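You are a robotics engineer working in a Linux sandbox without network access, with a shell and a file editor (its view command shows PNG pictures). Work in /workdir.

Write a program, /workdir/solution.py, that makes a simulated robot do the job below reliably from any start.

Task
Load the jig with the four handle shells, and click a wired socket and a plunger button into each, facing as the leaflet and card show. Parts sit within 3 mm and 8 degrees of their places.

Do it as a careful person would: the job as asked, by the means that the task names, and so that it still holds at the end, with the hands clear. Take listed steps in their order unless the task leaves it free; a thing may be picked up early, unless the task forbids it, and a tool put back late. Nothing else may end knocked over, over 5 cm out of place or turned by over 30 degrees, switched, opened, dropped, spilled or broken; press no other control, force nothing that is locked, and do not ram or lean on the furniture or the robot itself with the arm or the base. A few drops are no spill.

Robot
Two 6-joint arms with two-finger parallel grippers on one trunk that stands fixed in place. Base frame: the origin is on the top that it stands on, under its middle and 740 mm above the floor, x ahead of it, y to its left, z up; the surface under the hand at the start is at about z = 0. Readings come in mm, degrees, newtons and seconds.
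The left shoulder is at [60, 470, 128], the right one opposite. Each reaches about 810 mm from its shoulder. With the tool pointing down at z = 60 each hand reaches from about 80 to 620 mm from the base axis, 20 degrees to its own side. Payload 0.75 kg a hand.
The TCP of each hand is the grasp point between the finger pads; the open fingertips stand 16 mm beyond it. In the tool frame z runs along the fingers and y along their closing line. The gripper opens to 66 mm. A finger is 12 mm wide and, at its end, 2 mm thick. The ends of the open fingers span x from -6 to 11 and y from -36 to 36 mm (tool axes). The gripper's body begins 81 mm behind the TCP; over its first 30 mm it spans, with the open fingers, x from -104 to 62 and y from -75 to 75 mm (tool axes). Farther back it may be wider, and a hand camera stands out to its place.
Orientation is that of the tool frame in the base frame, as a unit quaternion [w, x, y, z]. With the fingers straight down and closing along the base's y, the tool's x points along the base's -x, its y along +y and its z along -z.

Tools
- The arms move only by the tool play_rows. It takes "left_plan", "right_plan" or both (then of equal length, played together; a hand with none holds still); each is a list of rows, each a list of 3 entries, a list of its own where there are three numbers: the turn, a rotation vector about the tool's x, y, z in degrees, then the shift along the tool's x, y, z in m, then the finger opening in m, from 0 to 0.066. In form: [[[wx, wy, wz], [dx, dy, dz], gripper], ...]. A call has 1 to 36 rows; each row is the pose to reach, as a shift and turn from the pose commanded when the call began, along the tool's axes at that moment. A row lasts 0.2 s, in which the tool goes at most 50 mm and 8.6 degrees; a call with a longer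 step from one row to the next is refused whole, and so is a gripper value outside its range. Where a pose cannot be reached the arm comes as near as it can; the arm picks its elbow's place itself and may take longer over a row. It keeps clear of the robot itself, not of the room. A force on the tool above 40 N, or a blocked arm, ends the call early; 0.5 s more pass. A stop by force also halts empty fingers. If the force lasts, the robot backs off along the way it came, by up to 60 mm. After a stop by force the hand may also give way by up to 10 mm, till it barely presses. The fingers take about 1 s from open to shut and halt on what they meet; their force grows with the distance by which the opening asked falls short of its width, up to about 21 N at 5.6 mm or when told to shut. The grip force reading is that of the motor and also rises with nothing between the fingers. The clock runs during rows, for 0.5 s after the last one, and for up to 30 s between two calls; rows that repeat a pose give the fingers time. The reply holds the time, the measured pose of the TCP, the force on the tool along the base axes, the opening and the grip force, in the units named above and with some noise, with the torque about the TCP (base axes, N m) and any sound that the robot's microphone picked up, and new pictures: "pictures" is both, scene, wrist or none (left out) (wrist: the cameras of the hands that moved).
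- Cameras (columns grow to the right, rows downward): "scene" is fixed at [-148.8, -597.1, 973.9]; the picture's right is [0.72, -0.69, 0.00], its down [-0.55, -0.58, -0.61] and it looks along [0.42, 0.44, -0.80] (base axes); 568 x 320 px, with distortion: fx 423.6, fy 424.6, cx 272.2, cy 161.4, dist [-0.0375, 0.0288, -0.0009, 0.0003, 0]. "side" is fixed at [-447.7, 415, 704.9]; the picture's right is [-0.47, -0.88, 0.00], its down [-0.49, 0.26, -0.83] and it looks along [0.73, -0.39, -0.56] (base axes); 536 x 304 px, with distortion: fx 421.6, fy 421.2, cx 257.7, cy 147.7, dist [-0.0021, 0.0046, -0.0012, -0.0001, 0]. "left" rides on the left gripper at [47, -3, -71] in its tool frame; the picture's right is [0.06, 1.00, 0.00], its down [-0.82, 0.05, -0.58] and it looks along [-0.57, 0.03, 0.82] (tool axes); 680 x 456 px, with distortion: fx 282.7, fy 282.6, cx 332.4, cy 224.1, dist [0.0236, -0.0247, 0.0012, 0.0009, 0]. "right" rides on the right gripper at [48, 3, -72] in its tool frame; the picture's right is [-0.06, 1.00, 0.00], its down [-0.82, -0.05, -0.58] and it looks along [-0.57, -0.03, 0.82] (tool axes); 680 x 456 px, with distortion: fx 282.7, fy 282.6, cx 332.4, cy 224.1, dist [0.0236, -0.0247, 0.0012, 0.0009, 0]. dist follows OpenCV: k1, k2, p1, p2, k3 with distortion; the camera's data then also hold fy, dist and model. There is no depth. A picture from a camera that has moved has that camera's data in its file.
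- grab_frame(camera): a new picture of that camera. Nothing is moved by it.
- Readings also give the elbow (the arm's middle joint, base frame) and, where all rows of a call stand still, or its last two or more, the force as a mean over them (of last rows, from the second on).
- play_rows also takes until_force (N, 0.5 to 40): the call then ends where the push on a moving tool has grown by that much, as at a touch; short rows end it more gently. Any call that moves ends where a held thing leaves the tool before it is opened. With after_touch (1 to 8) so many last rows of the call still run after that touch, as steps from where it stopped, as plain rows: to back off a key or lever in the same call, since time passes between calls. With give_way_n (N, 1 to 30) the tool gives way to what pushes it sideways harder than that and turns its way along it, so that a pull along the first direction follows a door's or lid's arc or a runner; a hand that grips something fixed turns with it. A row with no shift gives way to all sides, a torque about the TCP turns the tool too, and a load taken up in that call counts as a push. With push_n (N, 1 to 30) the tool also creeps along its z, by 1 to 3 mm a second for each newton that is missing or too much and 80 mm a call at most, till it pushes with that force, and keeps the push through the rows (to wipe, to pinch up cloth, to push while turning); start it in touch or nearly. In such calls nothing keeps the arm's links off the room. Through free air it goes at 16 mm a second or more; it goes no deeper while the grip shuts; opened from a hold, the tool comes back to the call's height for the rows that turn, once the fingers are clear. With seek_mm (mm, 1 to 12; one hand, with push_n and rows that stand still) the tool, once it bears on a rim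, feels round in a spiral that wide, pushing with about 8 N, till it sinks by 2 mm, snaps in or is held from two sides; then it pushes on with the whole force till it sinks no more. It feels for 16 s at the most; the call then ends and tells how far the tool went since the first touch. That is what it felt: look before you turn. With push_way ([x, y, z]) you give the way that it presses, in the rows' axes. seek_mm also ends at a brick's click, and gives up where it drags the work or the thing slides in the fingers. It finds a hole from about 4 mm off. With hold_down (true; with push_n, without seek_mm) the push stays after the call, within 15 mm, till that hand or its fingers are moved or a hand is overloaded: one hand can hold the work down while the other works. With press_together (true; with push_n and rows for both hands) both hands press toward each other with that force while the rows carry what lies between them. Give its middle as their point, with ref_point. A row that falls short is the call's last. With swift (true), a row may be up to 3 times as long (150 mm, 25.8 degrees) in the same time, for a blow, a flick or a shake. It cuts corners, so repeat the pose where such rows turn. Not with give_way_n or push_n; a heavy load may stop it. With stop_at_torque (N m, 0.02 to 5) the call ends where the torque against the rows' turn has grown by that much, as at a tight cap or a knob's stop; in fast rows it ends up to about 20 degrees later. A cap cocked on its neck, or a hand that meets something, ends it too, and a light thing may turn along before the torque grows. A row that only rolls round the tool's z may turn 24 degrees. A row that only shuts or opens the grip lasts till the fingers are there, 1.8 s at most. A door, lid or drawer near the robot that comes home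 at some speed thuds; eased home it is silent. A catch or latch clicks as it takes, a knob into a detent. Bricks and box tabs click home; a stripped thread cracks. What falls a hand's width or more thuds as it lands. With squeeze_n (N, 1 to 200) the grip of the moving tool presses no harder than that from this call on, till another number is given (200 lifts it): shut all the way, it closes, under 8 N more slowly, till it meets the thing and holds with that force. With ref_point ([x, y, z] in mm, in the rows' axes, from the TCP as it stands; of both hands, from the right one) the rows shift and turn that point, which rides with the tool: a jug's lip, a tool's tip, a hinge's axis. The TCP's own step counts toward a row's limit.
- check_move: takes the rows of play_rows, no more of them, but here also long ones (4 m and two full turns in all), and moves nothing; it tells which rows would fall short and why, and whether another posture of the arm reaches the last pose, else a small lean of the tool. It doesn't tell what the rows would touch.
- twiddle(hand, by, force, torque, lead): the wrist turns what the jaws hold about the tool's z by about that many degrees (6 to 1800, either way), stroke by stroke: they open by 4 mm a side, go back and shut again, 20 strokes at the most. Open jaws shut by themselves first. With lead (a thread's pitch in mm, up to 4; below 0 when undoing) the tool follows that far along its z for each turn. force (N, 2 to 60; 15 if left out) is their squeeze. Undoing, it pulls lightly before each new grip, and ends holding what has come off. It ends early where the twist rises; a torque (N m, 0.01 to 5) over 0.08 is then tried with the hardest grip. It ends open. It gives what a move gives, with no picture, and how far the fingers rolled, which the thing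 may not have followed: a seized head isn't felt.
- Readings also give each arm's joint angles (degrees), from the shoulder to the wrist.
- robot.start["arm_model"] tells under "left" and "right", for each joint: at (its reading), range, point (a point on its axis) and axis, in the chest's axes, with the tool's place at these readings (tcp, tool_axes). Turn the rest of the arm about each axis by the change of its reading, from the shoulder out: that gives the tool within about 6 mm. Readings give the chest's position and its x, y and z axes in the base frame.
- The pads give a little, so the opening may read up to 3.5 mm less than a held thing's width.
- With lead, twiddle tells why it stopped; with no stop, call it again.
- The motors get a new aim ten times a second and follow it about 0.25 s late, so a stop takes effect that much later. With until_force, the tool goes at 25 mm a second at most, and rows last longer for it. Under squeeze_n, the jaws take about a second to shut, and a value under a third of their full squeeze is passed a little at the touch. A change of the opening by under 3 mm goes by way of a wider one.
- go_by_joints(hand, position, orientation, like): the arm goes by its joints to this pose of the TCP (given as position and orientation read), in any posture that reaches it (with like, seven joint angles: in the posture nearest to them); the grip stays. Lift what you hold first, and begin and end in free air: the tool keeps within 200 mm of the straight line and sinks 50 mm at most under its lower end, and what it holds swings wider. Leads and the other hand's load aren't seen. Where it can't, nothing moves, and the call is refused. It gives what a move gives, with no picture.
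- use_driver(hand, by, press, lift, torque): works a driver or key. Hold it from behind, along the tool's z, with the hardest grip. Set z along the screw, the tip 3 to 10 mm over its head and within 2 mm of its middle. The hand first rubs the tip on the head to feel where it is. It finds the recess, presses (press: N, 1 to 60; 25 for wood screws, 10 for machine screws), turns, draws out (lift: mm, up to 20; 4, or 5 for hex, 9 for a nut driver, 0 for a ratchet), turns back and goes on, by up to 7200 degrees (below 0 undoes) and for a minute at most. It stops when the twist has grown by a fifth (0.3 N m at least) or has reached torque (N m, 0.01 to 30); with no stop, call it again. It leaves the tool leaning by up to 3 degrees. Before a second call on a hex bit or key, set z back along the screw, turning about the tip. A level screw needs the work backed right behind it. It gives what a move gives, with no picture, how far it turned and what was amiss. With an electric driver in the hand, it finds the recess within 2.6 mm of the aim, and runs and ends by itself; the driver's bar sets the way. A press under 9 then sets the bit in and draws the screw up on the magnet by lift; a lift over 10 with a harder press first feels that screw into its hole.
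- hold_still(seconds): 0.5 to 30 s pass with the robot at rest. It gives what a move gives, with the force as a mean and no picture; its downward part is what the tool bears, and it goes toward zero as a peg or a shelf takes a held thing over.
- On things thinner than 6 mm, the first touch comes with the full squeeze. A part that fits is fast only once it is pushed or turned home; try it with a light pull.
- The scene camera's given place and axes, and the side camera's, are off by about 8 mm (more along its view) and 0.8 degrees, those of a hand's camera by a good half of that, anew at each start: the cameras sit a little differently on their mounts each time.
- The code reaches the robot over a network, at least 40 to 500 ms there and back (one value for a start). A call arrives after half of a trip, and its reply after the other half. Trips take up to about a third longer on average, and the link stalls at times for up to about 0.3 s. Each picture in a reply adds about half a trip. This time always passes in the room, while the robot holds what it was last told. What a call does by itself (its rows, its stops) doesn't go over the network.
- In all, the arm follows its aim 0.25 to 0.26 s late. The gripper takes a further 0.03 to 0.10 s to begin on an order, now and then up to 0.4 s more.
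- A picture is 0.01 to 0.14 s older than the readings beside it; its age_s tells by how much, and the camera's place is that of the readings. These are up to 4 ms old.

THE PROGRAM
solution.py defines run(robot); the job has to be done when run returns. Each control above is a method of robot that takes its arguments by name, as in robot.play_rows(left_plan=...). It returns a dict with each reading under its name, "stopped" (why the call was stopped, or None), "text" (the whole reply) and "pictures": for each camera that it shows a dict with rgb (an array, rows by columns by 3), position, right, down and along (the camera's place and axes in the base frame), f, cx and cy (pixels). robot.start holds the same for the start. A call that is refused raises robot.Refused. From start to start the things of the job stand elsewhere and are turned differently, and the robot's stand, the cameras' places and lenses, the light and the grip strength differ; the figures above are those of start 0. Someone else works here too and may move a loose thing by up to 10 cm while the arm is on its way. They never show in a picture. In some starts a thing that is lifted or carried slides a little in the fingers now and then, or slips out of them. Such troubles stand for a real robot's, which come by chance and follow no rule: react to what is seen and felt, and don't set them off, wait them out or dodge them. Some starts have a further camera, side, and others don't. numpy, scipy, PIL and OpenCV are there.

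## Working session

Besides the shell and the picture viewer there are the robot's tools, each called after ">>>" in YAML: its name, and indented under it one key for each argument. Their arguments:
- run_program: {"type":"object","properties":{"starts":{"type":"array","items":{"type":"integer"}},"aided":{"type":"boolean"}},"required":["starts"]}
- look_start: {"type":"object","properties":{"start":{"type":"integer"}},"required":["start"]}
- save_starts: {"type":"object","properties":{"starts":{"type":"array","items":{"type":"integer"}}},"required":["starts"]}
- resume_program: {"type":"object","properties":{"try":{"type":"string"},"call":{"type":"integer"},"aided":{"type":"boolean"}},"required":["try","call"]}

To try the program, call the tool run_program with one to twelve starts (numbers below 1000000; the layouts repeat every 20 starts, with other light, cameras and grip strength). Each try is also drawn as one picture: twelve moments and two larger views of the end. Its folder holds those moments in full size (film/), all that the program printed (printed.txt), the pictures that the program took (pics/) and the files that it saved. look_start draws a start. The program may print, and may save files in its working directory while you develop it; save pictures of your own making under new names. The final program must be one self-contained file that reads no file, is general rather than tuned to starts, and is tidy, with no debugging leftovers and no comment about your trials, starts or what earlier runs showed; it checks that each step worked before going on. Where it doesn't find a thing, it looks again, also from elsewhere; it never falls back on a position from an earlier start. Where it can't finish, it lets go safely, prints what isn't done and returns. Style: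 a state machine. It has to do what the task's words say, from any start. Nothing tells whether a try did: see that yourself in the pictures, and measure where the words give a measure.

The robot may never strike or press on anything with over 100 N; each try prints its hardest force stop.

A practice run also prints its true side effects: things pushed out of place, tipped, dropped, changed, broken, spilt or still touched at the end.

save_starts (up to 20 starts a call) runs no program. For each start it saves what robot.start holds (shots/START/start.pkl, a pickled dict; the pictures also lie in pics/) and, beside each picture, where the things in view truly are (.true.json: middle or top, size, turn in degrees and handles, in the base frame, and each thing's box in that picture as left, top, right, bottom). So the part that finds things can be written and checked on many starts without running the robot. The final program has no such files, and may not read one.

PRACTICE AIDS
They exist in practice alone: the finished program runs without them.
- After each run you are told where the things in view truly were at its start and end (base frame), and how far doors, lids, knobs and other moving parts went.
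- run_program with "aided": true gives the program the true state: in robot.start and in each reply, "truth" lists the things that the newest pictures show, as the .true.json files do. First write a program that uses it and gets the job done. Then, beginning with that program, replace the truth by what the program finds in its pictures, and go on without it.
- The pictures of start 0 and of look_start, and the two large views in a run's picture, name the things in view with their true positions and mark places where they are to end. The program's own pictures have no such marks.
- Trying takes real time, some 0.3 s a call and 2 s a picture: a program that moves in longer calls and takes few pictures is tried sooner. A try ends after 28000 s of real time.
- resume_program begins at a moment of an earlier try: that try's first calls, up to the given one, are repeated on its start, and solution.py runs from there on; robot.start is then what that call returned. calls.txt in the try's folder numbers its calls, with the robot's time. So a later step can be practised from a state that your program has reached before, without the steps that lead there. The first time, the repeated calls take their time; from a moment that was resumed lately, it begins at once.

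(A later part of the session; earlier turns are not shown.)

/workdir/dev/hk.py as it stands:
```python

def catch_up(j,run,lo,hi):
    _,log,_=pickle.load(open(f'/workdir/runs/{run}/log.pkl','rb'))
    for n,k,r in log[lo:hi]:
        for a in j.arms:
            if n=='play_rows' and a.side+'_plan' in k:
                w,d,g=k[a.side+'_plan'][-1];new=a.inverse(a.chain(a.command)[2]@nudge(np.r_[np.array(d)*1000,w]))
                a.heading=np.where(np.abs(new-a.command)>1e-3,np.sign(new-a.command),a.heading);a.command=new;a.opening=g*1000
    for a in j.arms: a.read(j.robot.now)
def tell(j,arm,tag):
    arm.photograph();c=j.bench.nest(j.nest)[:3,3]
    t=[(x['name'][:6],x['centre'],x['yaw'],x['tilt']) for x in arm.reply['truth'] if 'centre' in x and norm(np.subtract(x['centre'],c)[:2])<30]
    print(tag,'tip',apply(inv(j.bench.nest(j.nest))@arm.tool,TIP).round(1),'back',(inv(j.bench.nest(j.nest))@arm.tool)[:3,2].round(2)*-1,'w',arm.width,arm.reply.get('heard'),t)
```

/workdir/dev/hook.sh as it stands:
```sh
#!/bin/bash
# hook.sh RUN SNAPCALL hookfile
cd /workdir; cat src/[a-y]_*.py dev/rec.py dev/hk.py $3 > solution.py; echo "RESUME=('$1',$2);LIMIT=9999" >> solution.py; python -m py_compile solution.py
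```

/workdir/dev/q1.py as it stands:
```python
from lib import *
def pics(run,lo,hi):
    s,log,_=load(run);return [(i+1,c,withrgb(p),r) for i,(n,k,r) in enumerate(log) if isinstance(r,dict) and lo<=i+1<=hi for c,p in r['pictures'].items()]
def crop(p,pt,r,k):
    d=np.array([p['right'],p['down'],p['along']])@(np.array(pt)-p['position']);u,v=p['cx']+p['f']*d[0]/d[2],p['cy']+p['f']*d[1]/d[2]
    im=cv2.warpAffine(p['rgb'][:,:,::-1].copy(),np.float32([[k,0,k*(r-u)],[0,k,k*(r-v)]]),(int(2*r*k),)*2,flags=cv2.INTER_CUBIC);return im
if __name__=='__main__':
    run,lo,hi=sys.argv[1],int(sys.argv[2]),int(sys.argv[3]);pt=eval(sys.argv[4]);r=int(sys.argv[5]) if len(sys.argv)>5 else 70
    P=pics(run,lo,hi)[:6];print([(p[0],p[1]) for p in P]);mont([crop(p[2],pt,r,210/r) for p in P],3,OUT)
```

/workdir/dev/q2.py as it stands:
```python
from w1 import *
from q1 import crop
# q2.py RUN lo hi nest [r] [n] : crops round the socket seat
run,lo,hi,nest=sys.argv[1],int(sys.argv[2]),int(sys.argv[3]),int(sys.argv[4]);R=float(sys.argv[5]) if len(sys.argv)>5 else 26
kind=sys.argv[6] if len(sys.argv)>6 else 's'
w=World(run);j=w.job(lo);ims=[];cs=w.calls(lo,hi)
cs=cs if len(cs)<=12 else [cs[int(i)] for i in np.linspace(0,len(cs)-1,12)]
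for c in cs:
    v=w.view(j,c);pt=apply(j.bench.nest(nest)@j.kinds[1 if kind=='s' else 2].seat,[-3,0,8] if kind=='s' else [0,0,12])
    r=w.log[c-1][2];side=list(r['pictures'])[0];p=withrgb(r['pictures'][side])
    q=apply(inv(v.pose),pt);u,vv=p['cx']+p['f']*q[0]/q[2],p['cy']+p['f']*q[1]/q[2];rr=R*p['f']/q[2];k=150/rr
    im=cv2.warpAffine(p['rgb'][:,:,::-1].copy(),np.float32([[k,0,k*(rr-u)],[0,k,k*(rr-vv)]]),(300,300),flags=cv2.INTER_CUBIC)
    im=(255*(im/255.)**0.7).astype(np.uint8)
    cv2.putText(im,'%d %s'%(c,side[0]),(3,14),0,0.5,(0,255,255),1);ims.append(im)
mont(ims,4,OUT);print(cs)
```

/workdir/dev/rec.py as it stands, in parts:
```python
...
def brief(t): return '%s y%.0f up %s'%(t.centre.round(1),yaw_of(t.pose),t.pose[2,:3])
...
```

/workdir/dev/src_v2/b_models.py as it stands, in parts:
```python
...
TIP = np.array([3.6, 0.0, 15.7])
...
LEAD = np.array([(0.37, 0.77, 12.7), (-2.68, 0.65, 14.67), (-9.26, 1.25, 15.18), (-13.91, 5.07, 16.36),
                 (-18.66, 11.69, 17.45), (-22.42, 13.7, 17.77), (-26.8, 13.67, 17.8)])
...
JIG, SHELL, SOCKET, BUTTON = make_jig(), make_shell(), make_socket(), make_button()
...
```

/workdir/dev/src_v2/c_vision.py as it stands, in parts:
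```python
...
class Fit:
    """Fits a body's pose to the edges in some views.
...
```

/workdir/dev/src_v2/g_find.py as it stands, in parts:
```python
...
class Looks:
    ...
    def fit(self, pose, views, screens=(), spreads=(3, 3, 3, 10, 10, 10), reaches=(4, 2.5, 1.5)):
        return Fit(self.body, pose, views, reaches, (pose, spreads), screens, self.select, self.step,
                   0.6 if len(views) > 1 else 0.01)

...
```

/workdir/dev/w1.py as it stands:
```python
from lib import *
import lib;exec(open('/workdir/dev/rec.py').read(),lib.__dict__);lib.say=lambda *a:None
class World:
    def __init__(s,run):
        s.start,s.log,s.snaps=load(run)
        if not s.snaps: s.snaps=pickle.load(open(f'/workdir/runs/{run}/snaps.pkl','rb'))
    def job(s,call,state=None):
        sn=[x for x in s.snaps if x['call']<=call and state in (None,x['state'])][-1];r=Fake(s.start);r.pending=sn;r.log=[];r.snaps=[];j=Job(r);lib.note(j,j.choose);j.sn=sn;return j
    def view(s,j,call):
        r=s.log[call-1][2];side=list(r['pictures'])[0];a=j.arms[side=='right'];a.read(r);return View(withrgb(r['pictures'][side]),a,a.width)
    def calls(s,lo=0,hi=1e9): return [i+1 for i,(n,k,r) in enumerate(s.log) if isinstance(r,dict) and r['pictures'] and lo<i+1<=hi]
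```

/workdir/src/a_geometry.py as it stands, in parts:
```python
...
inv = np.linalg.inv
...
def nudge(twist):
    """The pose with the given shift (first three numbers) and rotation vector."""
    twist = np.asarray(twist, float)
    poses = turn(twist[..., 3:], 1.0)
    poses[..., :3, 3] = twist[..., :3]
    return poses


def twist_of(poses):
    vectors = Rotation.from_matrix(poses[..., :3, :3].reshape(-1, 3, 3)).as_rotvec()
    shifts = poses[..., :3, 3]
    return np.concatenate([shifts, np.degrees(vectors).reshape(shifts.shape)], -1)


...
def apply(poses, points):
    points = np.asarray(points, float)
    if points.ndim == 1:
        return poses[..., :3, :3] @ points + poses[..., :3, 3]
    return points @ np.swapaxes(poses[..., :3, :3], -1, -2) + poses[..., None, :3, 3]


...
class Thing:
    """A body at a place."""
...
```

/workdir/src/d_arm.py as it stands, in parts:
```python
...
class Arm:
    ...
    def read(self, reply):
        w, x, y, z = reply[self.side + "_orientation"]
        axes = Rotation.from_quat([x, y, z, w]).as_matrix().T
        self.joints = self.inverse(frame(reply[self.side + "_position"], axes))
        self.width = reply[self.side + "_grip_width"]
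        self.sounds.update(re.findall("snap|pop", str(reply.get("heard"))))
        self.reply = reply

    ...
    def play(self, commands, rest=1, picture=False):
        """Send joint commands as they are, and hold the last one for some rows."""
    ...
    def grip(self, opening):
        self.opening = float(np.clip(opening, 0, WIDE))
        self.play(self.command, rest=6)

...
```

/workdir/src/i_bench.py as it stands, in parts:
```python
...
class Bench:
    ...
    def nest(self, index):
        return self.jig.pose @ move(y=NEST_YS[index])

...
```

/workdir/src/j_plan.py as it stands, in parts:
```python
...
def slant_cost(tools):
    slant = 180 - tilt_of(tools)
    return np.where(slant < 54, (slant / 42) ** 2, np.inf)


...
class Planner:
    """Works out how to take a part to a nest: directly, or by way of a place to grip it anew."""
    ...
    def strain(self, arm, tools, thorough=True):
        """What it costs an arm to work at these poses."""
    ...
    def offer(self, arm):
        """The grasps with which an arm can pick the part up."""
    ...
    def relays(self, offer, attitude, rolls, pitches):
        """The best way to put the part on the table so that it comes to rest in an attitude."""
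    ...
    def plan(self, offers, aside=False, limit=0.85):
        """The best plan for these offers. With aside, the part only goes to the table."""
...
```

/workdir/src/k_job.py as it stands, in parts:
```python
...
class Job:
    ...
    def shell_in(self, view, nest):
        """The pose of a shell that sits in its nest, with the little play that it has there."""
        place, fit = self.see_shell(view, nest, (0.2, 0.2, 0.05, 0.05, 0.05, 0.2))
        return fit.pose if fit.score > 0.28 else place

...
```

```bash
cd /workdir/dev; python q2.py 023_start63 1062 1144 2 45 b; cd ..; sed -n '/^\[1063\]/,/^\[1131\]/p' runs/023_start63/dev.txt | cut -c1-170 | grep -v "   at\|press \|  end" | head -20; grep -n "look plunger button 2" -A8 runs/023_start63/dev.txt | sed -n '1,12p' | cut -c1-220
```

```text
[1064, 1067, 1088, 1101, 1116, 1125, 1136, 1140, 1143]
[1063] == insert plunger button 2 left
[1064]   held 0.53 0.53 n 45 w 8.2 [-0.17 -0.3   0.22  1.39 -0.42  0.09] tip [ 0.3   1.34 11.6 ]
[1064]   jig 0.92 n 207 [-0.18  0.25 -0.43 -0.02 -0.18  0.1 ]
[1064]   shell 0.13 n 233 [-0.01 -0.03  0.   -0.    0.   -0.01]
[1067]   held 0.56 0.56 n 45 w 8.2 [-0.14  0.15  0.1  -0.02  0.2  -0.27] tip [ 0.4   1.19 11.51]
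[1067]   jig 0.93 n 211 [-0.2   0.33 -0.48 -0.02 -0.2   0.1 ]
[1067]   shell 0.06 n 252 [ 0.03  0.05 -0.   -0.   -0.    0.04]
[1088]   jig 0.66 n 195 [ 0.29  0.42 -0.03 -0.02 -0.06  0.05]
[1088]   shell 0.05 n 224 [-0.11  0.06 -0.   -0.   -0.    0.07]
[1101]   jig 0.64 n 205 [ 0.05  0.44 -0.22  0.01 -0.05  0.05]
[1101]   shell 0.05 n 235 [ 0.06 -0.01  0.   -0.    0.    0.02]
[1116]   jig 0.64 n 199 [ 0.05  0.34  0.15 -0.01 -0.06  0.05]
[1116]   shell 0.08 n 222 [-0.   -0.26 -0.01  0.    0.   -0.11]
[1125]   jig 0.62 n 222 [ 0.14  0.32 -0.13 -0.01 -0.07  0.04]
[1125]   shell 0.12 n 239 [-0.04 -0.29 -0.02  0.    0.01 -0.07]
[1131] TROUBLE the plunger button doesn't click 
421:[995] == look plunger button 2 None
422-[1003]   look [470.6   3.3  10.5] y-128 up [0.   0.01 1.  ] score 0.64 n 164 moved [-0.27  0.02  0.6  -0.68  0.11  3.67]
423-[1003] == pick plunger button 2 None
424-[1003]   plan left cost 4.3 w 9.2/18.7 tip [-0.  -2.4  9.9] back [-0.   -0.38  0.92] camx [-0.  -0.9 -0.4] slant 23/16 -> nest None [455.4 153.2  10. ] y144 up [ 0.   -0.1   0.99] ease 63.71
425-[1009]   hover 0.71 n 108 [ 0.32  0.07 -0.18] [ 0.04  0.24 -0.01]
426-[1017]   grasp miss [-0.32  0.14  0.01] width 8.2
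427-[1020]   held 0.79 0.79 n 49 w 8.2 [-0.01  1.25  0.23 -0.58 -0.01  0.06] tip [ 0.01 -3.49  9.71]
428-[1020] == carry plunger button 2 left
429-[1022] == set_down plunger button 2 left
--
432:[1030] == look plunger button 2 left
433-[1039]   look [456.3 155.1  10.7] y144 up [-0.    0.01  1.  ] score 0.71 n 145 moved [ 0.26 -0.92  1.15  0.85  0.22  0.29]
```

View /workdir/v/m.png

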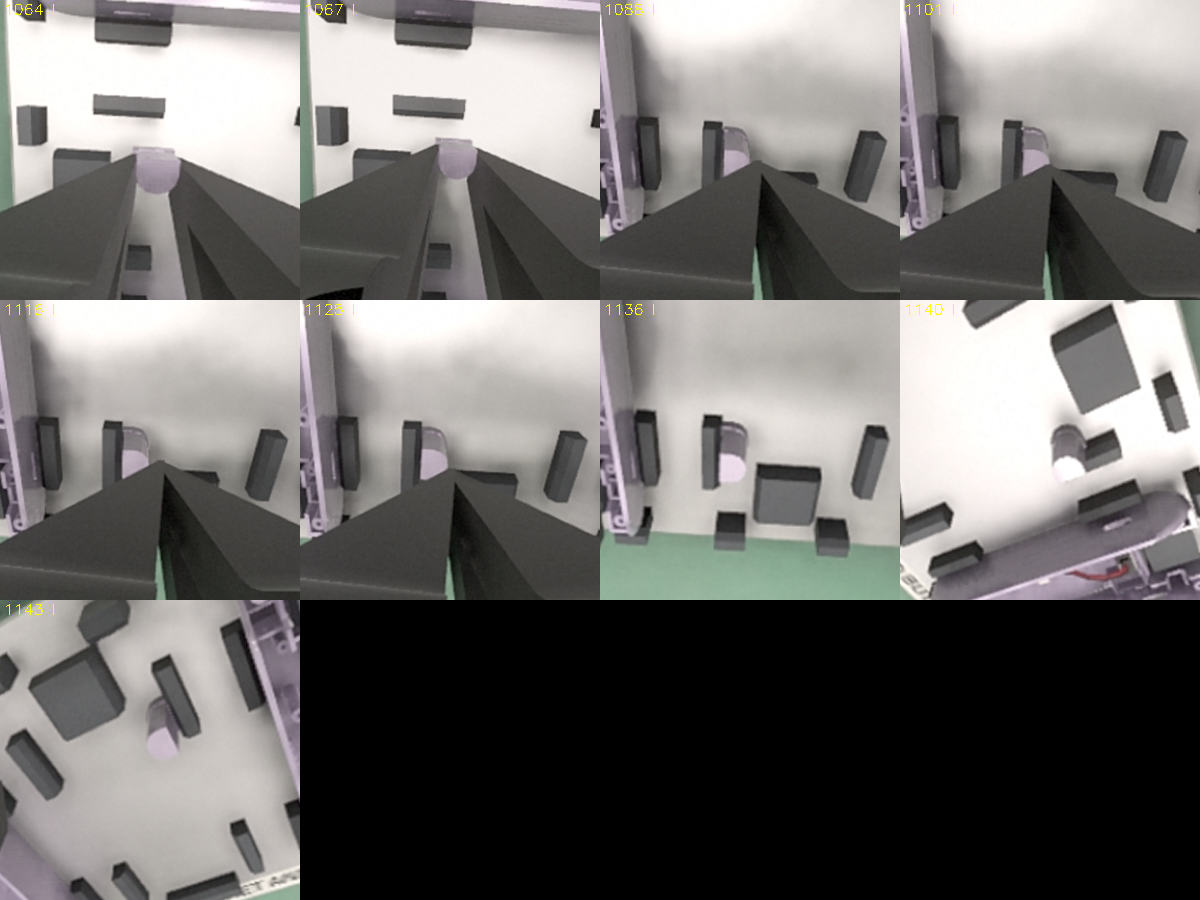

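```bash
cd /workdir; for r in 66; do grep -v "   at\|press \|jig 0\|  end\|shell 0\|fixture" runs/023_start$r/dev.txt | awk -F'[][]' '$2>480 && $2<1075' | cut -c1-190 | grep -v "== choose\|== recover\|== carry" | head -90; done
```

```text
[483] == look wired socket 0 None
[492]   look [322.1 -87.    3.5] y-148 up [ 0.5   0.87 -0.01] score 0.58 n 385 moved [ 0.98  0.19  6.82 28.14 -2.07 -6.33]
[492] == pick wired socket 0 None
[492] TROUBLE there is no way to handle a wired socket where it is 
[493] == look wired socket 0 None
[503]   look [321.7 -86.6   1.4] y-145 up [0.52 0.85 0.03] score 0.47 n 349 moved [-1.17 -1.68  0.15 -1.31  1.92  1.39]
[508]   look [321.9 -86.6   1.6] y-146 up [0.5  0.86 0.02] score 0.46 n 553 moved [-1.18 -1.61  0.09 -0.87  1.41  0.16]
[508] == pick wired socket 0 None
[508] TROUBLE there is no way to handle a wired socket where it is 
[509] == look wired socket 0 None
[517]   look [322.6 -87.1   2.9] y-146 up [0.48 0.88 0.01] score 0.55 n 372 moved [-0.13  0.44 -0.87  0.7   0.31 -1.26]
[517] == pick wired socket 0 None
[517] TROUBLE there is no way to handle a wired socket where it is 
[518] == look wired socket 0 None
[527]   look [321.7 -86.6   1.3] y-145 up [0.52 0.85 0.06] score 0.44 n 359 moved [-0.19 -1.57  1.14 -3.3   0.06  2.35]
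[532]   look [321.9 -86.7   1.5] y-146 up [0.51 0.86 0.05] score 0.44 n 553 moved [-0.16 -1.31  0.92 -2.42 -0.16  1.74]
[532] == pick wired socket 0 None
[532] TROUBLE there is no way to handle a wired socket where it is 
[533] == look wired socket 0 None
[540]   look [322.  -86.6   2. ] y-146 up [0.51 0.86 0.03] score 0.50 n 390 moved [-0.22 -0.11  0.12  0.74 -0.52 -0.15]
[540] == pick wired socket 0 None
[540] TROUBLE there is no way to handle a wired socket where it is 
[541] == look wired socket 0 None
[549]   look [322.6 -87.3   2.7] y-147 up [ 0.49  0.87 -0.01] score 0.55 n 372 moved [-0.01  0.3  -0.91  2.32 -0.75 -1.1 ]
[549] == pick wired socket 0 None
[549] TROUBLE there is no way to handle a wired socket where it is 
[550] == survey None 0 None
[610]   part wired socket [321.7 -86.5   2.6] y-146 up [0.51 0.86 0.02]
[610]   part plunger button [ 257.3 -225.4    9.4] y63 up [0.02 0.01 1.  ]
[610]   part plunger button [ 402.  -288.1    8.1] y-101 up [0.02 0.01 1.  ]
[610]   part plunger button [354.4 -77.1   9.4] y-96 up [0.03 0.12 0.99]
[610]   part plunger button [ 245.5 -399.8    8.2] y-47 up [ 0.01 -0.    1.  ]
[610] == survey None 0 None
[672]   part wired socket [321.8 -86.5   3.1] y-146 up [ 0.49  0.87 -0.  ]
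[672]   part wired socket [  52.5 -335.     2.2] y37 up [0.48 0.01 0.88]
[672]   part plunger button [ 245.7 -399.3    8.4] y-38 up [-0.01  0.04  1.  ]
[672]   part plunger button [ 257.6 -225.8    9.3] y69 up [-0.02 -0.03  1.  ]
[672]   part plunger button [ 401.9 -287.9    7.7] y-101 up [ 0.01 -0.01  1.  ]
[672]   part plunger button [354.2 -77.    9.6] y-94 up [0.03 0.1  0.99]
[672] == look wired socket 1 None
[681] TROUBLE a place can't be looked at 
[682] == look wired socket 1 None
[691]   look [  52.1 -333.5    0.9] y36 up [0.48 0.   0.88] score 0.69 n 359 moved [-0.12  1.21 -1.33 -0.69 -0.06 -0.33]
[691] == pick wired socket 1 None
[691]   plan right cost 4.6 w 12.1/21.6 tip [-0.6  0.   5.3] back [ 0.79 -0.    0.61] camx [-0.6  0.   0.8] slant 24/11 -> nest None [  64.8 -215.4    5.8] y0 up [0.66 0.   0.75] ease 126.10
[697]   hover 0.74 n 225 [ 0.02 -0.15  0.2 ] [ 0.32 -0.32  0.07]
[702]   grasp miss [ 0.06 -0.05 -0.41] width 10.9
[705]   held 0.71 0.71 n 207 w 10.9 [ 1.   -0.32  0.06  0.86 -0.23 -0.99] tip [-1.28  0.38  5.58]
[707] == set_down wired socket 1 right
[708]   held 0.72 0.72 n 207 w 10.9 [-0.32  0.23 -0.44 -0.08 -0.02 -0.12] tip [-0.96  0.15  6.02]
[713]   down [-0.93  0.71  0.11]
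[715] == look wired socket 1 right
[723]   look [  61.  -215.5    2.2] y-3 up [ 0.48 -0.    0.88] score 0.68 n 335 moved [-2.95 -1.76  1.44 -1.7   0.96 -2.91]
[723] == pick wired socket 1 right
[723]   plan right cost 0.7 w 12.1/21.6 tip [-1.1  0.   6.7] back [ 0.13 -0.    0.99] camx [ 1.   0.  -0.1] slant 21/8 -> nest 1 [232.  -75.7  19.6] y0 up [0. 0. 1.] ease 82.77
[730]   hover 0.63 n 199 [-0.74  0.18 -0.1 ] [ 0.05 -0.06 -0.1 ]
[738]   grasp miss [ 0.2  -0.21 -0.24] width 10.9
[741]   held 0.51 0.51 n 119 w 10.9 [-0.58 -0.41  0.2   0.72  0.59 -0.13] tip [-0.32  0.49  6.7 ]
[743] == insert wired socket 1 right
[744]   held 0.58 0.58 n 121 w 10.9 [-0.24 -0.08 -0.47  0.04  0.14 -0.09] tip [-0.1   0.57  7.17]
[747]   held 0.60 0.60 n 121 w 10.9 [ 0.14 -0.08 -0.51  0.18 -0.43  0.17] tip [-0.18  0.68  7.68]
[769] == survey None 1 None
[833]   part wired socket [321.8 -86.7   2.6] y-146 up [ 0.49  0.87 -0.01]
[833]   part plunger button [ 257.3 -225.5    9.2] y64 up [-0.03 -0.    1.  ]
[833]   part plunger button [ 246.  -399.8    9.1] y-42 up [ 0.01 -0.    1.  ]
[833]   part plunger button [354.5 -77.2   9.2] y-93 up [0.05 0.13 0.99]
[833]   part plunger button [ 402.1 -288.5    8.9] y-97 up [0.01 0.01 1.  ]
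[833] == survey None 1 None
[896]   part wired socket [321.7 -86.8   2.2] y-146 up [0.49 0.87 0.  ]
[896]   part plunger button [ 257.2 -225.6    9.1] y70 up [-0.02 -0.02  1.  ]
[896]   part plunger button [ 402.3 -288.2    8.8] y-97 up [0.01 0.04 1.  ]
[896]   part plunger button [ 243.8 -400.4    8.3] y-42 up [-0.09 -0.19  0.98]
[896]   part plunger button [353.7 -77.8   9.5] y-96 up [0.07 0.07 0.99]
[896] == survey None 1 None
[961]   part wired socket [321.9 -86.5   2.6] y-147 up [ 0.5   0.87 -0.01]
[961]   part plunger button [ 257.2 -225.7    8.9] y63 up [-0.04  0.    1.  ]
[961]   part plunger button [ 246.1 -399.7    8.6] y-44 up [0.03 0.02 1.  ]
[961]   part plunger button [ 402.  -287.7    7.5] y-100 up [-0.01 -0.02  1.  ]
[961]   part plunger button [353.3 -76.7   9.6] y-96 up [0.02 0.02 1.  ]
[961] == look plunger button 3 None
[970]   look [353.1 -77.    8.7] y-94 up [0. 0. 1.] score 0.60 n 152 moved [ 0.06 -0.3  -0.83 -0.96  1.16  1.6 ]
[970] == pick plunger button 3 None
[970]   plan right cost 3.6 w 9.2/18.7 tip [ 0.  -0.1 10.3] back [-0. -0.  1.] camx [0. 1. 0.] slant 0/0 -> nest None [346.  -22.    9.6] y0 up [0. 0. 1.] ease 55.06
[976]   hover 0.66 n 88 [ 0.42  0.15 -0.01] [0.66 0.08 0.12]
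[986]   grasp miss [-0.9   1.15  2.24] width 8.2
[989]   held 0.61 0.61 n 36 w 8.2 [ 0.36 -0.03 -0.38 -1.87  0.01  0.24] tip [-0.36 -1.27  8.43]
[993] == set_down plunger button 3 right
[994]   held 0.24 0.47 n 35 w 8.2 [-0.16 -2.43 -3.93  2.63  0.14  0.  ] tip [-0.23  1.72 12.29]
[999]   down [ 0.07 -0.61 -1.09]
[1001] == look plunger button 3 right
```

```bash
cd /workdir; grep -n -B14 -A3 "not gripped" runs/023_start66/dev.txt | cut -c1-210; grep -n "  part " runs/023_start66/dev.txt | head -12 | cut -c1-100; cd dev; python q1.py 023_start66 483 492 "(322,-87,3)" 90
```

```text
116-[328]    at [-0.68 -0.72 10.74] 0
117-[329]    at [-1.16  0.11  4.72] 0
118-[330]    at [-1.13  0.75  0.11] 0
119-[331]    end [-0.68 -0.28 -0.28] 0
120-[333] == check_shell handle shell 3 left
121-[338]   jig 0.60 n 295 [-0.19 -0.16 -0.13 -0.02 -0.03 -0.02]
122-[338]   shell 0.74 n 284 [-0.43 -0.39  0.2   0.15 -0.19  0.06]
123-[338] == choose handle shell 3 left
124-[338] == look wired socket 3 None
125-[346]   look [327.4 -93.3   3.2] y-144 up [0.58 0.71 0.4 ] score 0.67 n 363 moved [ 0.47  1.04 -0.02  1.64 -0.53 -0.72]
126-[346] == pick wired socket 3 None
127-[346]   plan left cost 8.5 w 5.4/14.9 tip [0.  4.  4.1] back [0.   0.79 0.61] camx [-0.  -0.6  0.8] slant 36/33 -> nest None [331.7   1.   12.2] y0 up [-0.01  0.34  0.94] ease 82.97
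128-[352]   hover 0.65 n 206 [-0.25 -0.26 -1.07] [-0.6   0.08  0.37]
129-[363]   grasp miss [-1.54  0.17  0.35] width 2.0
130:[364] TROUBLE the wired socket is not gripped as it should be 
131-[364] == recover wired socket 3 left
132-[365] == choose wired socket 3 left
133-[365] == look wired socket 3 None
8:[85]   part handle shell [488.9 258.9  15.7] y125 up [-0.01  0.04  1.  ]
9:[85]   part handle shell [ 69.6 102.8  13.6] y-178 up [0.01 0.05 1.  ]
10:[85]   part handle shell [296.6 134.5  19.7] y2 up [-0.02 -0.19  0.98]
11:[85]   part handle shell [362.9 235.9  25.2] y-92 up [ 0.05 -0.01  1.  ]
12:[85]   part wired socket [ 370.1 -191.8    1.5] y-28 up [0.49 0.03 0.87]
13:[85]   part wired socket [327.3 -93.1   2.2] y-142 up [0.58 0.69 0.43]
14:[85]   part wired socket [ 332.5 -228.     0.9] y148 up [ 0.48 -0.02  0.88]
15:[85]   part plunger button [ 257.1 -225.2    8.8] y56 up [0.   0.01 1.  ]
16:[85]   part plunger button [ 402.1 -288.1    7.8] y-100 up [0.01 0.01 1.  ]
17:[85]   part plunger button [ 245.6 -399.7    8.6] y-44 up [-0.01 -0.01  1.  ]
24:[149]   part handle shell [ 70.2 102.9  14.5] y-178 up [0.01 0.   1.  ]
25:[149]   part handle shell [489.7 259.6  14.1] y125 up [-0.    0.04  1.  ]
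[(488, 'left'), (492, 'left')]
```

View /workdir/v/m.png

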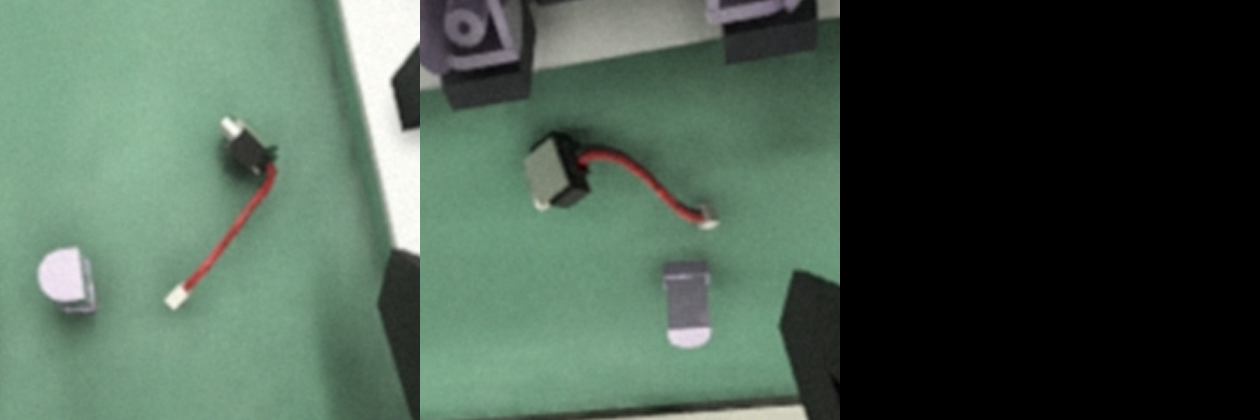

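```bash
cd /workdir/dev; cat > p3.py <<'E'
from w1 import *
def why(j):
    part=j.part;P=Planner(j.bench,j.pilot,part,j.nest);k=part.kind
    print(lib.brief(part),'fail',part.failures,'jig',j.bench.jig.pose[:3,3].round())
    for arm in j.arms:
        tools=part.pose@k.grasps;a=np.isfinite(slant_cost(tools));t=tools[a]
        ease=j.pilot.ease(arm,t);b=np.isfinite(P.strain(arm,t,False));c=np.isfinite(P.strain(arm,t))
        o=P.offer(arm);print(' ',arm.side,'slant',a.sum(),'ease',b.sum(),'bulk',c.sum(),'room',len(o.costs),o.costs.min(initial=99).round(1))
        if len(o.costs):
            for rest in k.rests: print('    relay',[round(p.cost,1) for p in P.relays(o,*rest)])
if __name__=='__main__':
    w=World(sys.argv[1])
    for c in sys.argv[2:]: why(w.job(int(c),'pick'))
E
python p3.py 023_start66 346 492 549; python p3.py 023_start69 648 670;  python p3.py 023_start71 857 883; cat ../src/f_site.py | sed -n 1,157p
```

```text
[327.4 -93.3   3.1] y-144 up [0.58 0.71 0.4 ] fail 0 jig [222. -44.  10.]
  left slant 428 ease 187 bulk 1 room 1 3.9
    relay [np.float64(8.5)]
    relay []
  right slant 428 ease 423 bulk 0 room 0 99.0
[322.1 -87.    3.4] y-148 up [ 0.5   0.87 -0.01] fail 1 jig [222. -44.  10.]
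  left slant 244 ease 44 bulk 39 room 39 1.5
    relay [np.float64(inf)]
    relay []
  right slant 244 ease 242 bulk 67 room 67 1.5
    relay []
    relay []
[322.6 -87.3   2.9] y-147 up [ 0.49  0.87 -0.01] fail 6 jig [222. -44.  10.]
  left slant 244 ease 44 bulk 39 room 39 1.6
    relay [np.float64(inf)]
    relay []
  right slant 244 ease 242 bulk 77 room 77 1.4
    relay []
    relay []
[289.5 108.4  16.6] y6 up [-0.29 -0.96  0.  ] fail 1 jig [319.   4.  10.]
  left slant 282 ease 252 bulk 218 room 77 0.6
    relay [np.float64(inf)]
    relay []
  right slant 282 ease 113 bulk 50 room 0 99.0
[289.7 108.4  16.9] y6 up [-0.28 -0.96 -0.  ] fail 4 jig [319.   4.  10.]
  left slant 282 ease 252 bulk 219 room 100 0.6
    relay [np.float64(inf)]
    relay []
  right slant 282 ease 116 bulk 53 room 0 99.0
[297.4 -34.7  18.1] y-57 up [-0.39 -0.29 -0.88] fail 1 jig [314.   5.  10.]
  left slant 1030 ease 265 bulk 230 room 0 99.0
  right slant 1030 ease 762 bulk 587 room 0 99.0
[297.3 -34.1  18. ] y-58 up [-0.35 -0.27 -0.89] fail 4 jig [314.   5.  10.]
  left slant 1028 ease 250 bulk 216 room 0 99.0
  right slant 1028 ease 821 bulk 630 room 0 99.0
# --------------------------------------------------------------------------- free space

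class Relief:
    """The heights of things over the table, on a grid of 1 mm."""

    CORNER, SIZE = np.array([-320, -700]), np.array([1200, 1400])

    def __init__(self, things, base=None):
        self.grown = {}
        fine, coarse = np.zeros((2, *self.SIZE), np.float32)
        if base is not None:
            fine[:] = base.heights
        for thing in things:
            large = thing.body.corners[:, 2].max() > 60
            points = apply(thing.pose, thing.body.skin(5.0 if large else 1.0))
            np.maximum.at(coarse if large else fine, self.cells(points), points[:, 2])
        self.heights = np.maximum(fine, cv2.dilate(coarse, np.ones((7, 7), np.uint8)))

    def cells(self, points):
        cells = np.clip(points[..., :2] - self.CORNER + 0.5, 0, self.SIZE - 1).astype(np.int32)
        return cells[..., 0], cells[..., 1]

    def height(self, points, margin=1):
        """The greatest height within the margin around each point."""
        if margin not in self.grown:
            disc = cv2.getStructuringElement(cv2.MORPH_ELLIPSE, (2 * margin + 1,) * 2)
            self.grown[margin] = cv2.dilate(self.heights, disc)
        return self.grown[margin][self.cells(points)]

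    def gap(self, poses, points, margin):
        """For each pose, the least height of the points over what lies below them."""
        gaps = []
        for some in np.array_split(poses.reshape(-1, 4, 4), poses.size * len(points) // 4000000 + 1):
            placed = apply(some, points)
            gaps.append((placed[..., 2] - self.height(placed, margin)).min(-1))
        return np.concatenate(gaps).reshape(poses.shape[:-2])

    def bulk_gap(self, tools):
        """Room around the hand's body, to the things below, the robot's post and the walls."""
        placed = apply(tools, BULK[::3])
        to_post = norm(placed - (placed @ POST_AXIS)[..., None] * POST_AXIS).min(-1) - 60
        to_wall = 560 - np.abs(placed[..., 1]).max(-1)
        return np.min([self.gap(tools, BULK, 14) - 6, to_post, to_wall], 0)

    def in_sight(self, eyes, target, spare):
        """Whether a point can be seen from each eye, apart from what is within spare of it."""
        lines = target + unit(eyes - target)[..., None, :] * np.arange(spare, 330, 3)[:, None]
        beyond = norm(lines - target) > norm(eyes - target)[..., None]
        return (beyond | (lines[..., 2] > self.height(lines))).all(-1)


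class Pilot:
    """Moves the arms through free space, one at a time."""

    TUCKED = np.array([0, -88, 85, 0, 93, 0])

    def __init__(self, arms):
        self.arms, self.barred, self.parked = arms, [], set()

    def ease(self, arm, tools):
        """1 where the arm is comfortable at these poses, below 0 where it can't take them."""
        joints = arm.joints_for(tools)
        ease = np.minimum(np.minimum(arm.room(joints) / 12, (joints[..., 2] - 17) / 22), 1)
        for owner, pose in self.barred:
            near = (norm(tools[..., :3, 3] - pose[:3, 3]) < 30) & (angle_between(tools, pose) < 20)
            ease = np.where(near & (owner is arm), -1, ease)
        return ease

    @staticmethod
    def rise(arm, tool, height):
        """Joints on the way up until the fingertips are at the height, drawn in where needed."""
        lift = max(height - apply(tool, TIP)[2], 0)
        inward = unit((arm.shoulder - tool[:3, 3]) * [1, 1, 0])
        shares = np.linspace(0, 1, int(lift / 20) + 2)[:, None]
        paths = [arm.joints_for(move(*(shares * lift * Z + shares ** 2 * pull * inward).T) @ tool)
                 for pull in (0, 15, -15, 40, -40, 80, -80, 130)]
        return max(paths, key=lambda path: min(arm.room(path[1:]).min(), 3))

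    def route(self, arm, goal, relief, load):
        """A joint path up, across and down that keeps clear of everything."""
        cloud = np.vstack([finger_cloud(round(max(arm.width, arm.opening)))[::3], load])
        least = relief.bulk_gap(np.array([arm.tool, goal])).min() - 3
        tightest = min(arm.room(arm.joints), 0) - 2
        for height, drawn_in in ((70, 0), (100, 0), (150, 0), (220, 0), (150, 0.5), (150, 1), (300, 1)):
            up, down = self.rise(arm, arm.tool, height), self.rise(arm, goal, height)[::-1]
            ends = np.array([up[-1], down[0]])
            tucked = ends + drawn_in * (self.TUCKED - ends) * [0, 1, 1, 1, 1, 0]
            knots = [ends[0], *tucked, ends[1]]
            across = np.vstack([np.linspace(a, b, int(np.abs(b - a).max() / 2) + 2)
                                for a, b in zip(knots, knots[1:])])
            upright = arm.tool_at(np.vstack([up, down]))
            if (relief.gap(arm.tool_at(across), cloud, 14).min() > 14
                    and relief.bulk_gap(arm.tool_at(across)).min() > min(12, least)
                    and relief.bulk_gap(upright).min() > min(0, least)
                    and arm.room(np.vstack([up, across, down])).min() > tightest):
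                return np.vstack([up[1:], tucked, down])
        return None

    def travel(self, arm, goal, relief, load=np.zeros((0, 3)), onward=None):
        """Take the tool to the goal; onward is a pose that it has to reach from there."""
        for other in self.arms:
            if other is not arm:
                self.park(other, relief)
        self.go(arm, goal, relief, load, onward)

    def go(self, arm, goal, relief, load=np.zeros((0, 3)), onward=None):
        path = self.route(arm, goal, relief, load)
        beyond = np.zeros((0, 6)) if onward is None else arm.joints_for(onward)
        with self.heading_for(arm, goal if onward is None else onward):
            if path is None or not arm.can_follow(np.vstack([path, beyond])):
                raise Unreachable(f"the {arm.side} arm has no free way to a pose")
            self.parked.discard(arm)
            arm.follow(path, rest=2)

    @contextlib.contextmanager
    def heading_for(self, arm, goal):
        """Bars a goal from later plans if it turns out to be out of reach."""
        try:
            yield
        except Unreachable:
            self.barred.append((arm, goal))
            raise

    def clear(self, arm):
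        """Raise the fingertips above all parts."""
        if apply(arm.tool, TIP)[2] < 60:
            arm.follow(self.rise(arm, arm.tool, 70)[1:])

    def park(self, arm, relief):
        if arm not in self.parked:
            self.go(arm, move(330, arm.sign * 440, 250) @ pointing(0), relief)
            self.parked.add(arm)

    def viewpoint(self, target, distance, relief, earlier=(), arms=None, spare=14):
        """The best arm and tool pose to look at a point, from another side than the earlier eyes."""
        yaws, pitches = combinations(np.arange(-180, 180, 15), [-25, -12, 0, 12, 25, 38])
        attitudes, best = pointing(yaws, pitches), (-np.inf, None, None)
        for arm in arms or self.arms:
            sight = apply(arm.mount, distance * np.array([0, -0.26, 0.966]))
            tools = move(*(target - apply(attitudes, sight)).T) @ attitudes
            eyes = apply(tools, arm.mount[:3, 3])
            slant = np.degrees(np.arccos(unit(eyes - target)[:, 2]))
            ease = self.ease(arm, tools)
            score = ease - np.abs(slant - 30) / 40 + relief.in_sight(eyes, target, spare) * 2
            score -= np.abs(arm.joints_for(tools) - arm.joints).max(1) / 600
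            for eye in earlier:
                apart = np.degrees(np.arccos(np.clip(unit(eyes - target) @ unit(eye - target), -1, 1)))
                score -= np.maximum(50 - apart, 0) / 20
            free = (relief.gap(tools, finger_cloud(WIDE)[::3], 14) > 8) & (relief.bulk_gap(tools) > 4)
            score[~free | (ease < 0)] = -np.inf
            if score.max() > best[0]:
                best = score.max(), arm, tools[score.argmax()]
        if best[1] is None:
            raise Unreachable("a place can't be looked at")
        return best[1:]
```

```bash
cd /workdir/dev; cat > e4.py <<'E'
from w1 import *
L=((0,0,0.5,0,0,0),(0,0,1.8,-3,-5,-2),(0,0,1.5,0,-12,0),(0,1,2,-15,-4,0),(0,-1,2,15,-4,0))
for run in sys.argv[1:]:
    w=World(run)
    for a,b in zip(w.snaps,w.snaps[1:]):
        if a['state']=='press' and a['parts'][a['part']][0]=='wired socket':
            j=w.job(a['call'],'press');k=j.part.kind
            for c in w.calls(a['call'],b['call'])[:2]:
                v=w.view(j,c);sh=j.shell_in(v,j.nest)
                fits=[k.fit(sh@k.seat@nudge(np.array(l,float)),[v],[Thing(SHELL,sh)],(1,1,1,5,5,5),(7,4,2.5,1.5)) for l in L]
                f=max(fits,key=Fit.merit);P=inv(sh@k.seat)@f.pose
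                print(run[4:],c,'%.2f n%d'%(f.score,f.count),twist_of(P).round(1),'root',(apply(P,LEAD[1])-LEAD[1]).round(1),'->',b['state'],len(w.calls(a['call'],b['call'])))
E
python e4.py 023_start63 023_start66 023_start69 023_start70 023_start71
```

```text
start63 414 0.15 n205 [ -0.1  -0.6   2.3   0.5 -12.1  -1.8] root [-3.1 -0.6  1.4] -> choose 2
start63 423 0.56 n227 [ 0.7 -0.3  1.1 -4.  -9.8 -4.8] root [-1.6  1.1  0.4] -> choose 2
start63 522 0.26 n233 [  0.6   0.3   1.7   0.1 -11.9   0.1] root [-2.4  0.3  0.8] -> recover 4
start63 537 0.28 n231 [  0.1  -0.3   2.9  -3.7 -12.6   0.7] root [-3.   0.5  1.8] -> recover 4
start63 670 0.31 n140 [-0.1 -0.2  2.1 -2.8 -6.5  1.5] root [-1.8  0.5  1.7] -> choose 1
start63 802 0.68 n77 [-0.1  0.   2.  -3.5  1.  -3.4] root [0.2 1.1 1.9] -> choose 1
start63 935 0.48 n204 [ 1.4 -0.   0.9 -2.3 -5.3 -3. ] root [0.2 0.7 0.5] -> choose 1
start66 411 0.45 n202 [ 1.6 -0.   0.4 -3.  -5.4 -3.4] root [0.3 0.9 0.1] -> choose 1
start66 473 0.44 n167 [ 0.3 -0.2  0.3 -4.3 -3.2 -1.6] root [-0.5  1.   0.1] -> choose 1
start66 761 0.56 n99 [-0.4 -0.1  1.1 -3.6 -0.3 -2.9] root [-0.4  0.9  1. ] -> choose 1
start69 580 0.29 n203 [-0.7 -0.8  1.3 -6.4 -0.  -2.5] root [-0.6  1.   1.1] -> recover 4
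start69 590 0.28 n213 [ 0.2 -0.2  1.9 -5.4 -4.7 -2.2] root [-1.   1.3  1.5] -> recover 4
start69 718 0.39 n200 [-0.1  0.3  2.8 -1.4 -8.2  1.5] root [-2.2  0.6  2.3] -> choose 1
start69 825 0.31 n200 [-1.3 -0.4  2.1 -2.2 -9.1 -1.9] root [-3.6  0.2  1.4] -> choose 1
start69 887 0.29 n116 [ 0.2 -0.   2.  15.2 -4.7  4.9] root [-0.8 -4.2  1.4] -> choose 1
start70 399 0.56 n170 [ 0.2  0.1 -0.1 -2.5 -7.7  1.4] root [-1.8  0.6 -0.6] -> choose 1
start70 458 0.20 n207 [ -0.2   0.1   2.2   4.6 -13.7  -3.8] root [-3.5 -0.7  1.1] -> recover 4
start70 467 0.11 n207 [-0.  -1.9  2.  10.6 -2.8  1.8] root [-0.7 -4.7  1.7] -> recover 4
start70 838 0.49 n100 [ 0.1 -0.2  1.4 -4.2 -2.8 -0.7] root [-0.6  0.9  1.2] -> choose 1
start70 901 0.46 n221 [ 0.7 -0.4  0.8 -5.  -6.4 -3.3] root [-0.9  1.   0.3] -> choose 1
start71 480 0.50 n204 [ 0.4  0.4 -0.  -2.2 -1.6 -2.2] root [ 0.1  1.1 -0.1] -> choose 1
start71 578 0.34 n215 [ -0.9  -0.3   1.8  -1.9 -11.5  -1.9] root [-3.7  0.3  1. ] -> recover 4
start71 593 0.30 n209 [  0.1  -0.4   2.3  -1.8 -14.1   0.6] root [-3.4  0.   1.1] -> recover 4
start71 728 0.31 n91 [ -0.4   0.1   2.6 -15.4 -12.9  -1.4] root [-3.4  4.   0.9] -> choose 1
start71 789 0.17 n115 [ 0.6 -0.5  0.5  1.2  0.7  0.1] root [ 0.8 -0.9  0.5] -> recover 4
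start71 804 0.11 n72 [  0.4   1.2   1.9 -16.6  -1.4  -3. ] root [0.2 5.5 1. ] -> recover 4
start71 933 0.62 n88 [ 0.2  0.   1.8 -1.5 -2.7  1.2] root [-0.5  0.3  1.6] -> choose 1
```

```bash
cd /workdir; cat > dev/x1.py <<'E'
def HOOK(j):
    catch_up(j,'023_start69',559,574);arm=j.arms[0];N=j.bench.nest(j.nest)
    for o,rest in ((13.0,6),(13.0,14),(12.6,14),(13.0,1)):
        arm.opening=o;out=[];t=arm.reply['time']
        for r in (rest,3,3,3):
            arm.play(arm.command,rest=r);out.append((round(arm.reply['time']-t,1),arm.width))
        print(o,rest,out);arm.grip(0);print('   shut',arm.width,j.sounds)
    raise SystemExit
E
dev/hook.sh 023_start69 559 dev/x1.py
```

```text
(no output)
```

>>> resume_program:
  try: "023_start69"
  call: 574

```text
start 69: the program ran to its end; ended at 1232 s after 20 calls; force stops 0; side effects: jig usb1 is still touched; picture: runs/030_start69/film.png
truly, at the start (base frame, mm): handle shell middle [133.0, -38.0, 14.0], turned -1.0 degrees; handle shell middle [320.0, 305.0, 24.0], turned -94.0 degrees; handle shell middle [458.0, 116.0, 14.0], turned -104.0 degrees; handle shell middle [396.0, 313.0, 24.0], turned 72.0 degrees; wired socket middle [161.0, -109.0, 2.0], turned -43.0 degrees; plunger button middle [342.0, -370.0, 10.0], turned -37.0 degrees; wired socket middle [223.0, -85.0, 2.0], turned 73.0 degrees; plunger button middle [403.0, -110.0, 4.0], turned -78.0 degrees; wired socket middle [394.0, -370.0, 2.0], turned -98.0 degrees; plunger button middle [488.0, 7.0, 10.0], turned 35.0 degrees; wired socket middle [210.0, -323.0, 2.0], turned -72.0 degrees; plunger button middle [166.0, -199.0, 10.0], turned 174.0 degrees; long parts block middle [332.0, -254.0, 14.0], turned -93.0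 degrees; narrow foam tray middle [354.0, 301.0, 8.0], turned -91.0 degrees; leaflet middle [650.0, 31.0, 133.0], turned -90.0 degrees; detail card middle [574.0, -426.0, 133.0], turned -76.0 degrees
truly, at the end (base frame, mm): handle shell middle [318.0, -102.0, 24.0], turned 0.0 degrees; handle shell middle [317.0, 41.0, 24.0], turned 0.0 degrees; handle shell middle [318.0, -31.0, 24.0], turned 0.0 degrees; handle shell middle [316.0, 112.0, 24.0], turned 0.0 degrees; wired socket middle [161.0, -109.0, 2.0], turned -43.0 degrees; plunger button middle [342.0, -370.0, 10.0], turned -37.0 degrees; wired socket middle [325.0, 117.0, 20.0], turned 0.0 degrees; plunger button middle [403.0, -110.0, 4.0], turned -78.0 degrees; wired socket middle [394.0, -370.0, 2.0], turned -98.0 degrees; plunger button middle [488.0, 7.0, 10.0], turned 35.0 degrees; wired socket middle [210.0, -323.0, 2.0], turned -72.0 degrees; plunger button middle [166.0, -199.0, 10.0], turned 174.0 degrees; narrow foam tray middle [354.0, 302.0, 8.0], turned -91.0 degrees; detail card middle [574.0, -426.0, 133.0], turned -76.0 degrees; long parts block middle [332.0, -254.0, 14.0], turned -93.0 degrees; leaflet middle [650.0, 31.0, 133.0], turned -90.0 degrees
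13.0 6 [(3.7, 12.0), (5.9, 12.5), (8.0, 12.0), (10.0, 12.0)]
   shut 10.8 Counter()
13.0 14 [(4.3, 12.0), (6.6, 13.9), (8.7, 12.0), (10.9, 14.6)]
   shut 10.8 Counter()
12.6 14 [(4.7, 12.0), (6.7, 12.0), (8.8, 11.8), (10.9, 11.8)]
   shut 10.8 Counter()
13.0 1 [(2.1, 12.0), (4.2, 11.8), (6.3, 14.2), (7.9, 11.8)]
   shut 10.8 Counter()
```

```bash
cd /workdir/dev; cat > e5.py <<'E'
from w1 import *
out=[]
for run in sys.argv[1:]:
    w=World(run)
    for a,b in zip(w.snaps,w.snaps[1:]):
        if a['state']=='insert' and b['state']=='press' and a['parts'][a['part']][0]=='wired socket':
            j=w.job(b['call'],'press');arm=j.plan.arm;r=w.log[b['call']-2][2];arm.read(r)
            T=inv(j.seat@inv(j.part.kind.seat))@arm.tool;tip=apply(T,TIP);back=-T[:3,2];xc=tip+back*(16.4-tip[2])/back[2]
            out.append((xc[0],run[4:],b['call']-1,tip.round(1),np.degrees(np.arcsin(back[:2])).round(),arm.width))
for o in sorted(out,key=lambda o:o[0]): print('%.1f'%o[0],*o[1:])
E
python e5.py 023_start63 023_start66 023_start69 023_start70 023_start71
```

```text
21.6 start71 723 [20.6 -1.9  7.5] [ 6. -1.] 14.9
22.1 start69 817 [21.1 -0.6  8.8] [7. 1.] 14.9
22.2 start71 570 [21.2 -2.4  7.5] [ 7. -1.] 14.9
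23.2 start70 833 [22.3  0.6  8.3] [ 7. -0.] 15.1
23.3 start66 465 [22.4  1.2  8.3] [ 6. -0.] 14.6
23.3 start71 475 [21.8  0.   8.8] [11.  0.] 14.3
23.5 start66 402 [23.6  0.   8.5] [-1.  1.] 15.0
23.7 start71 928 [22.8 -1.6  8.2] [ 6. -0.] 14.9
23.8 start70 450 [22.8  0.5  8.5] [7. 1.] 14.6
23.9 start70 391 [22.5  0.5  8.9] [11.  1.] 14.6
24.0 start69 710 [23.  -0.4  9.3] [8. 1.] 14.6
24.1 start63 514 [23.3 -1.4 10.3] [8. 1.] 15.0
24.2 start69 575 [23.2 -0.3  8.1] [ 7. -0.] 14.4
24.3 start70 893 [23.5  0.3  8.7] [6. 1.] 14.6
24.5 start63 797 [24.8  1.5  7.9] [-2. -0.] 14.8
24.6 start71 784 [23.7  1.1  8.3] [ 6. -1.] 13.9
24.7 start66 756 [23.7  1.1  8.9] [7. 1.] 14.6
25.2 start63 409 [23.8 -1.   9.6] [12. -1.] 14.2
25.3 start69 882 [24.4  1.6  8.8] [6. 0.] 14.6
25.5 start63 927 [24.4  1.   7.9] [7. 1.] 15.2
25.8 start63 665 [25.  -0.5  8.3] [6. 0.] 14.4
```

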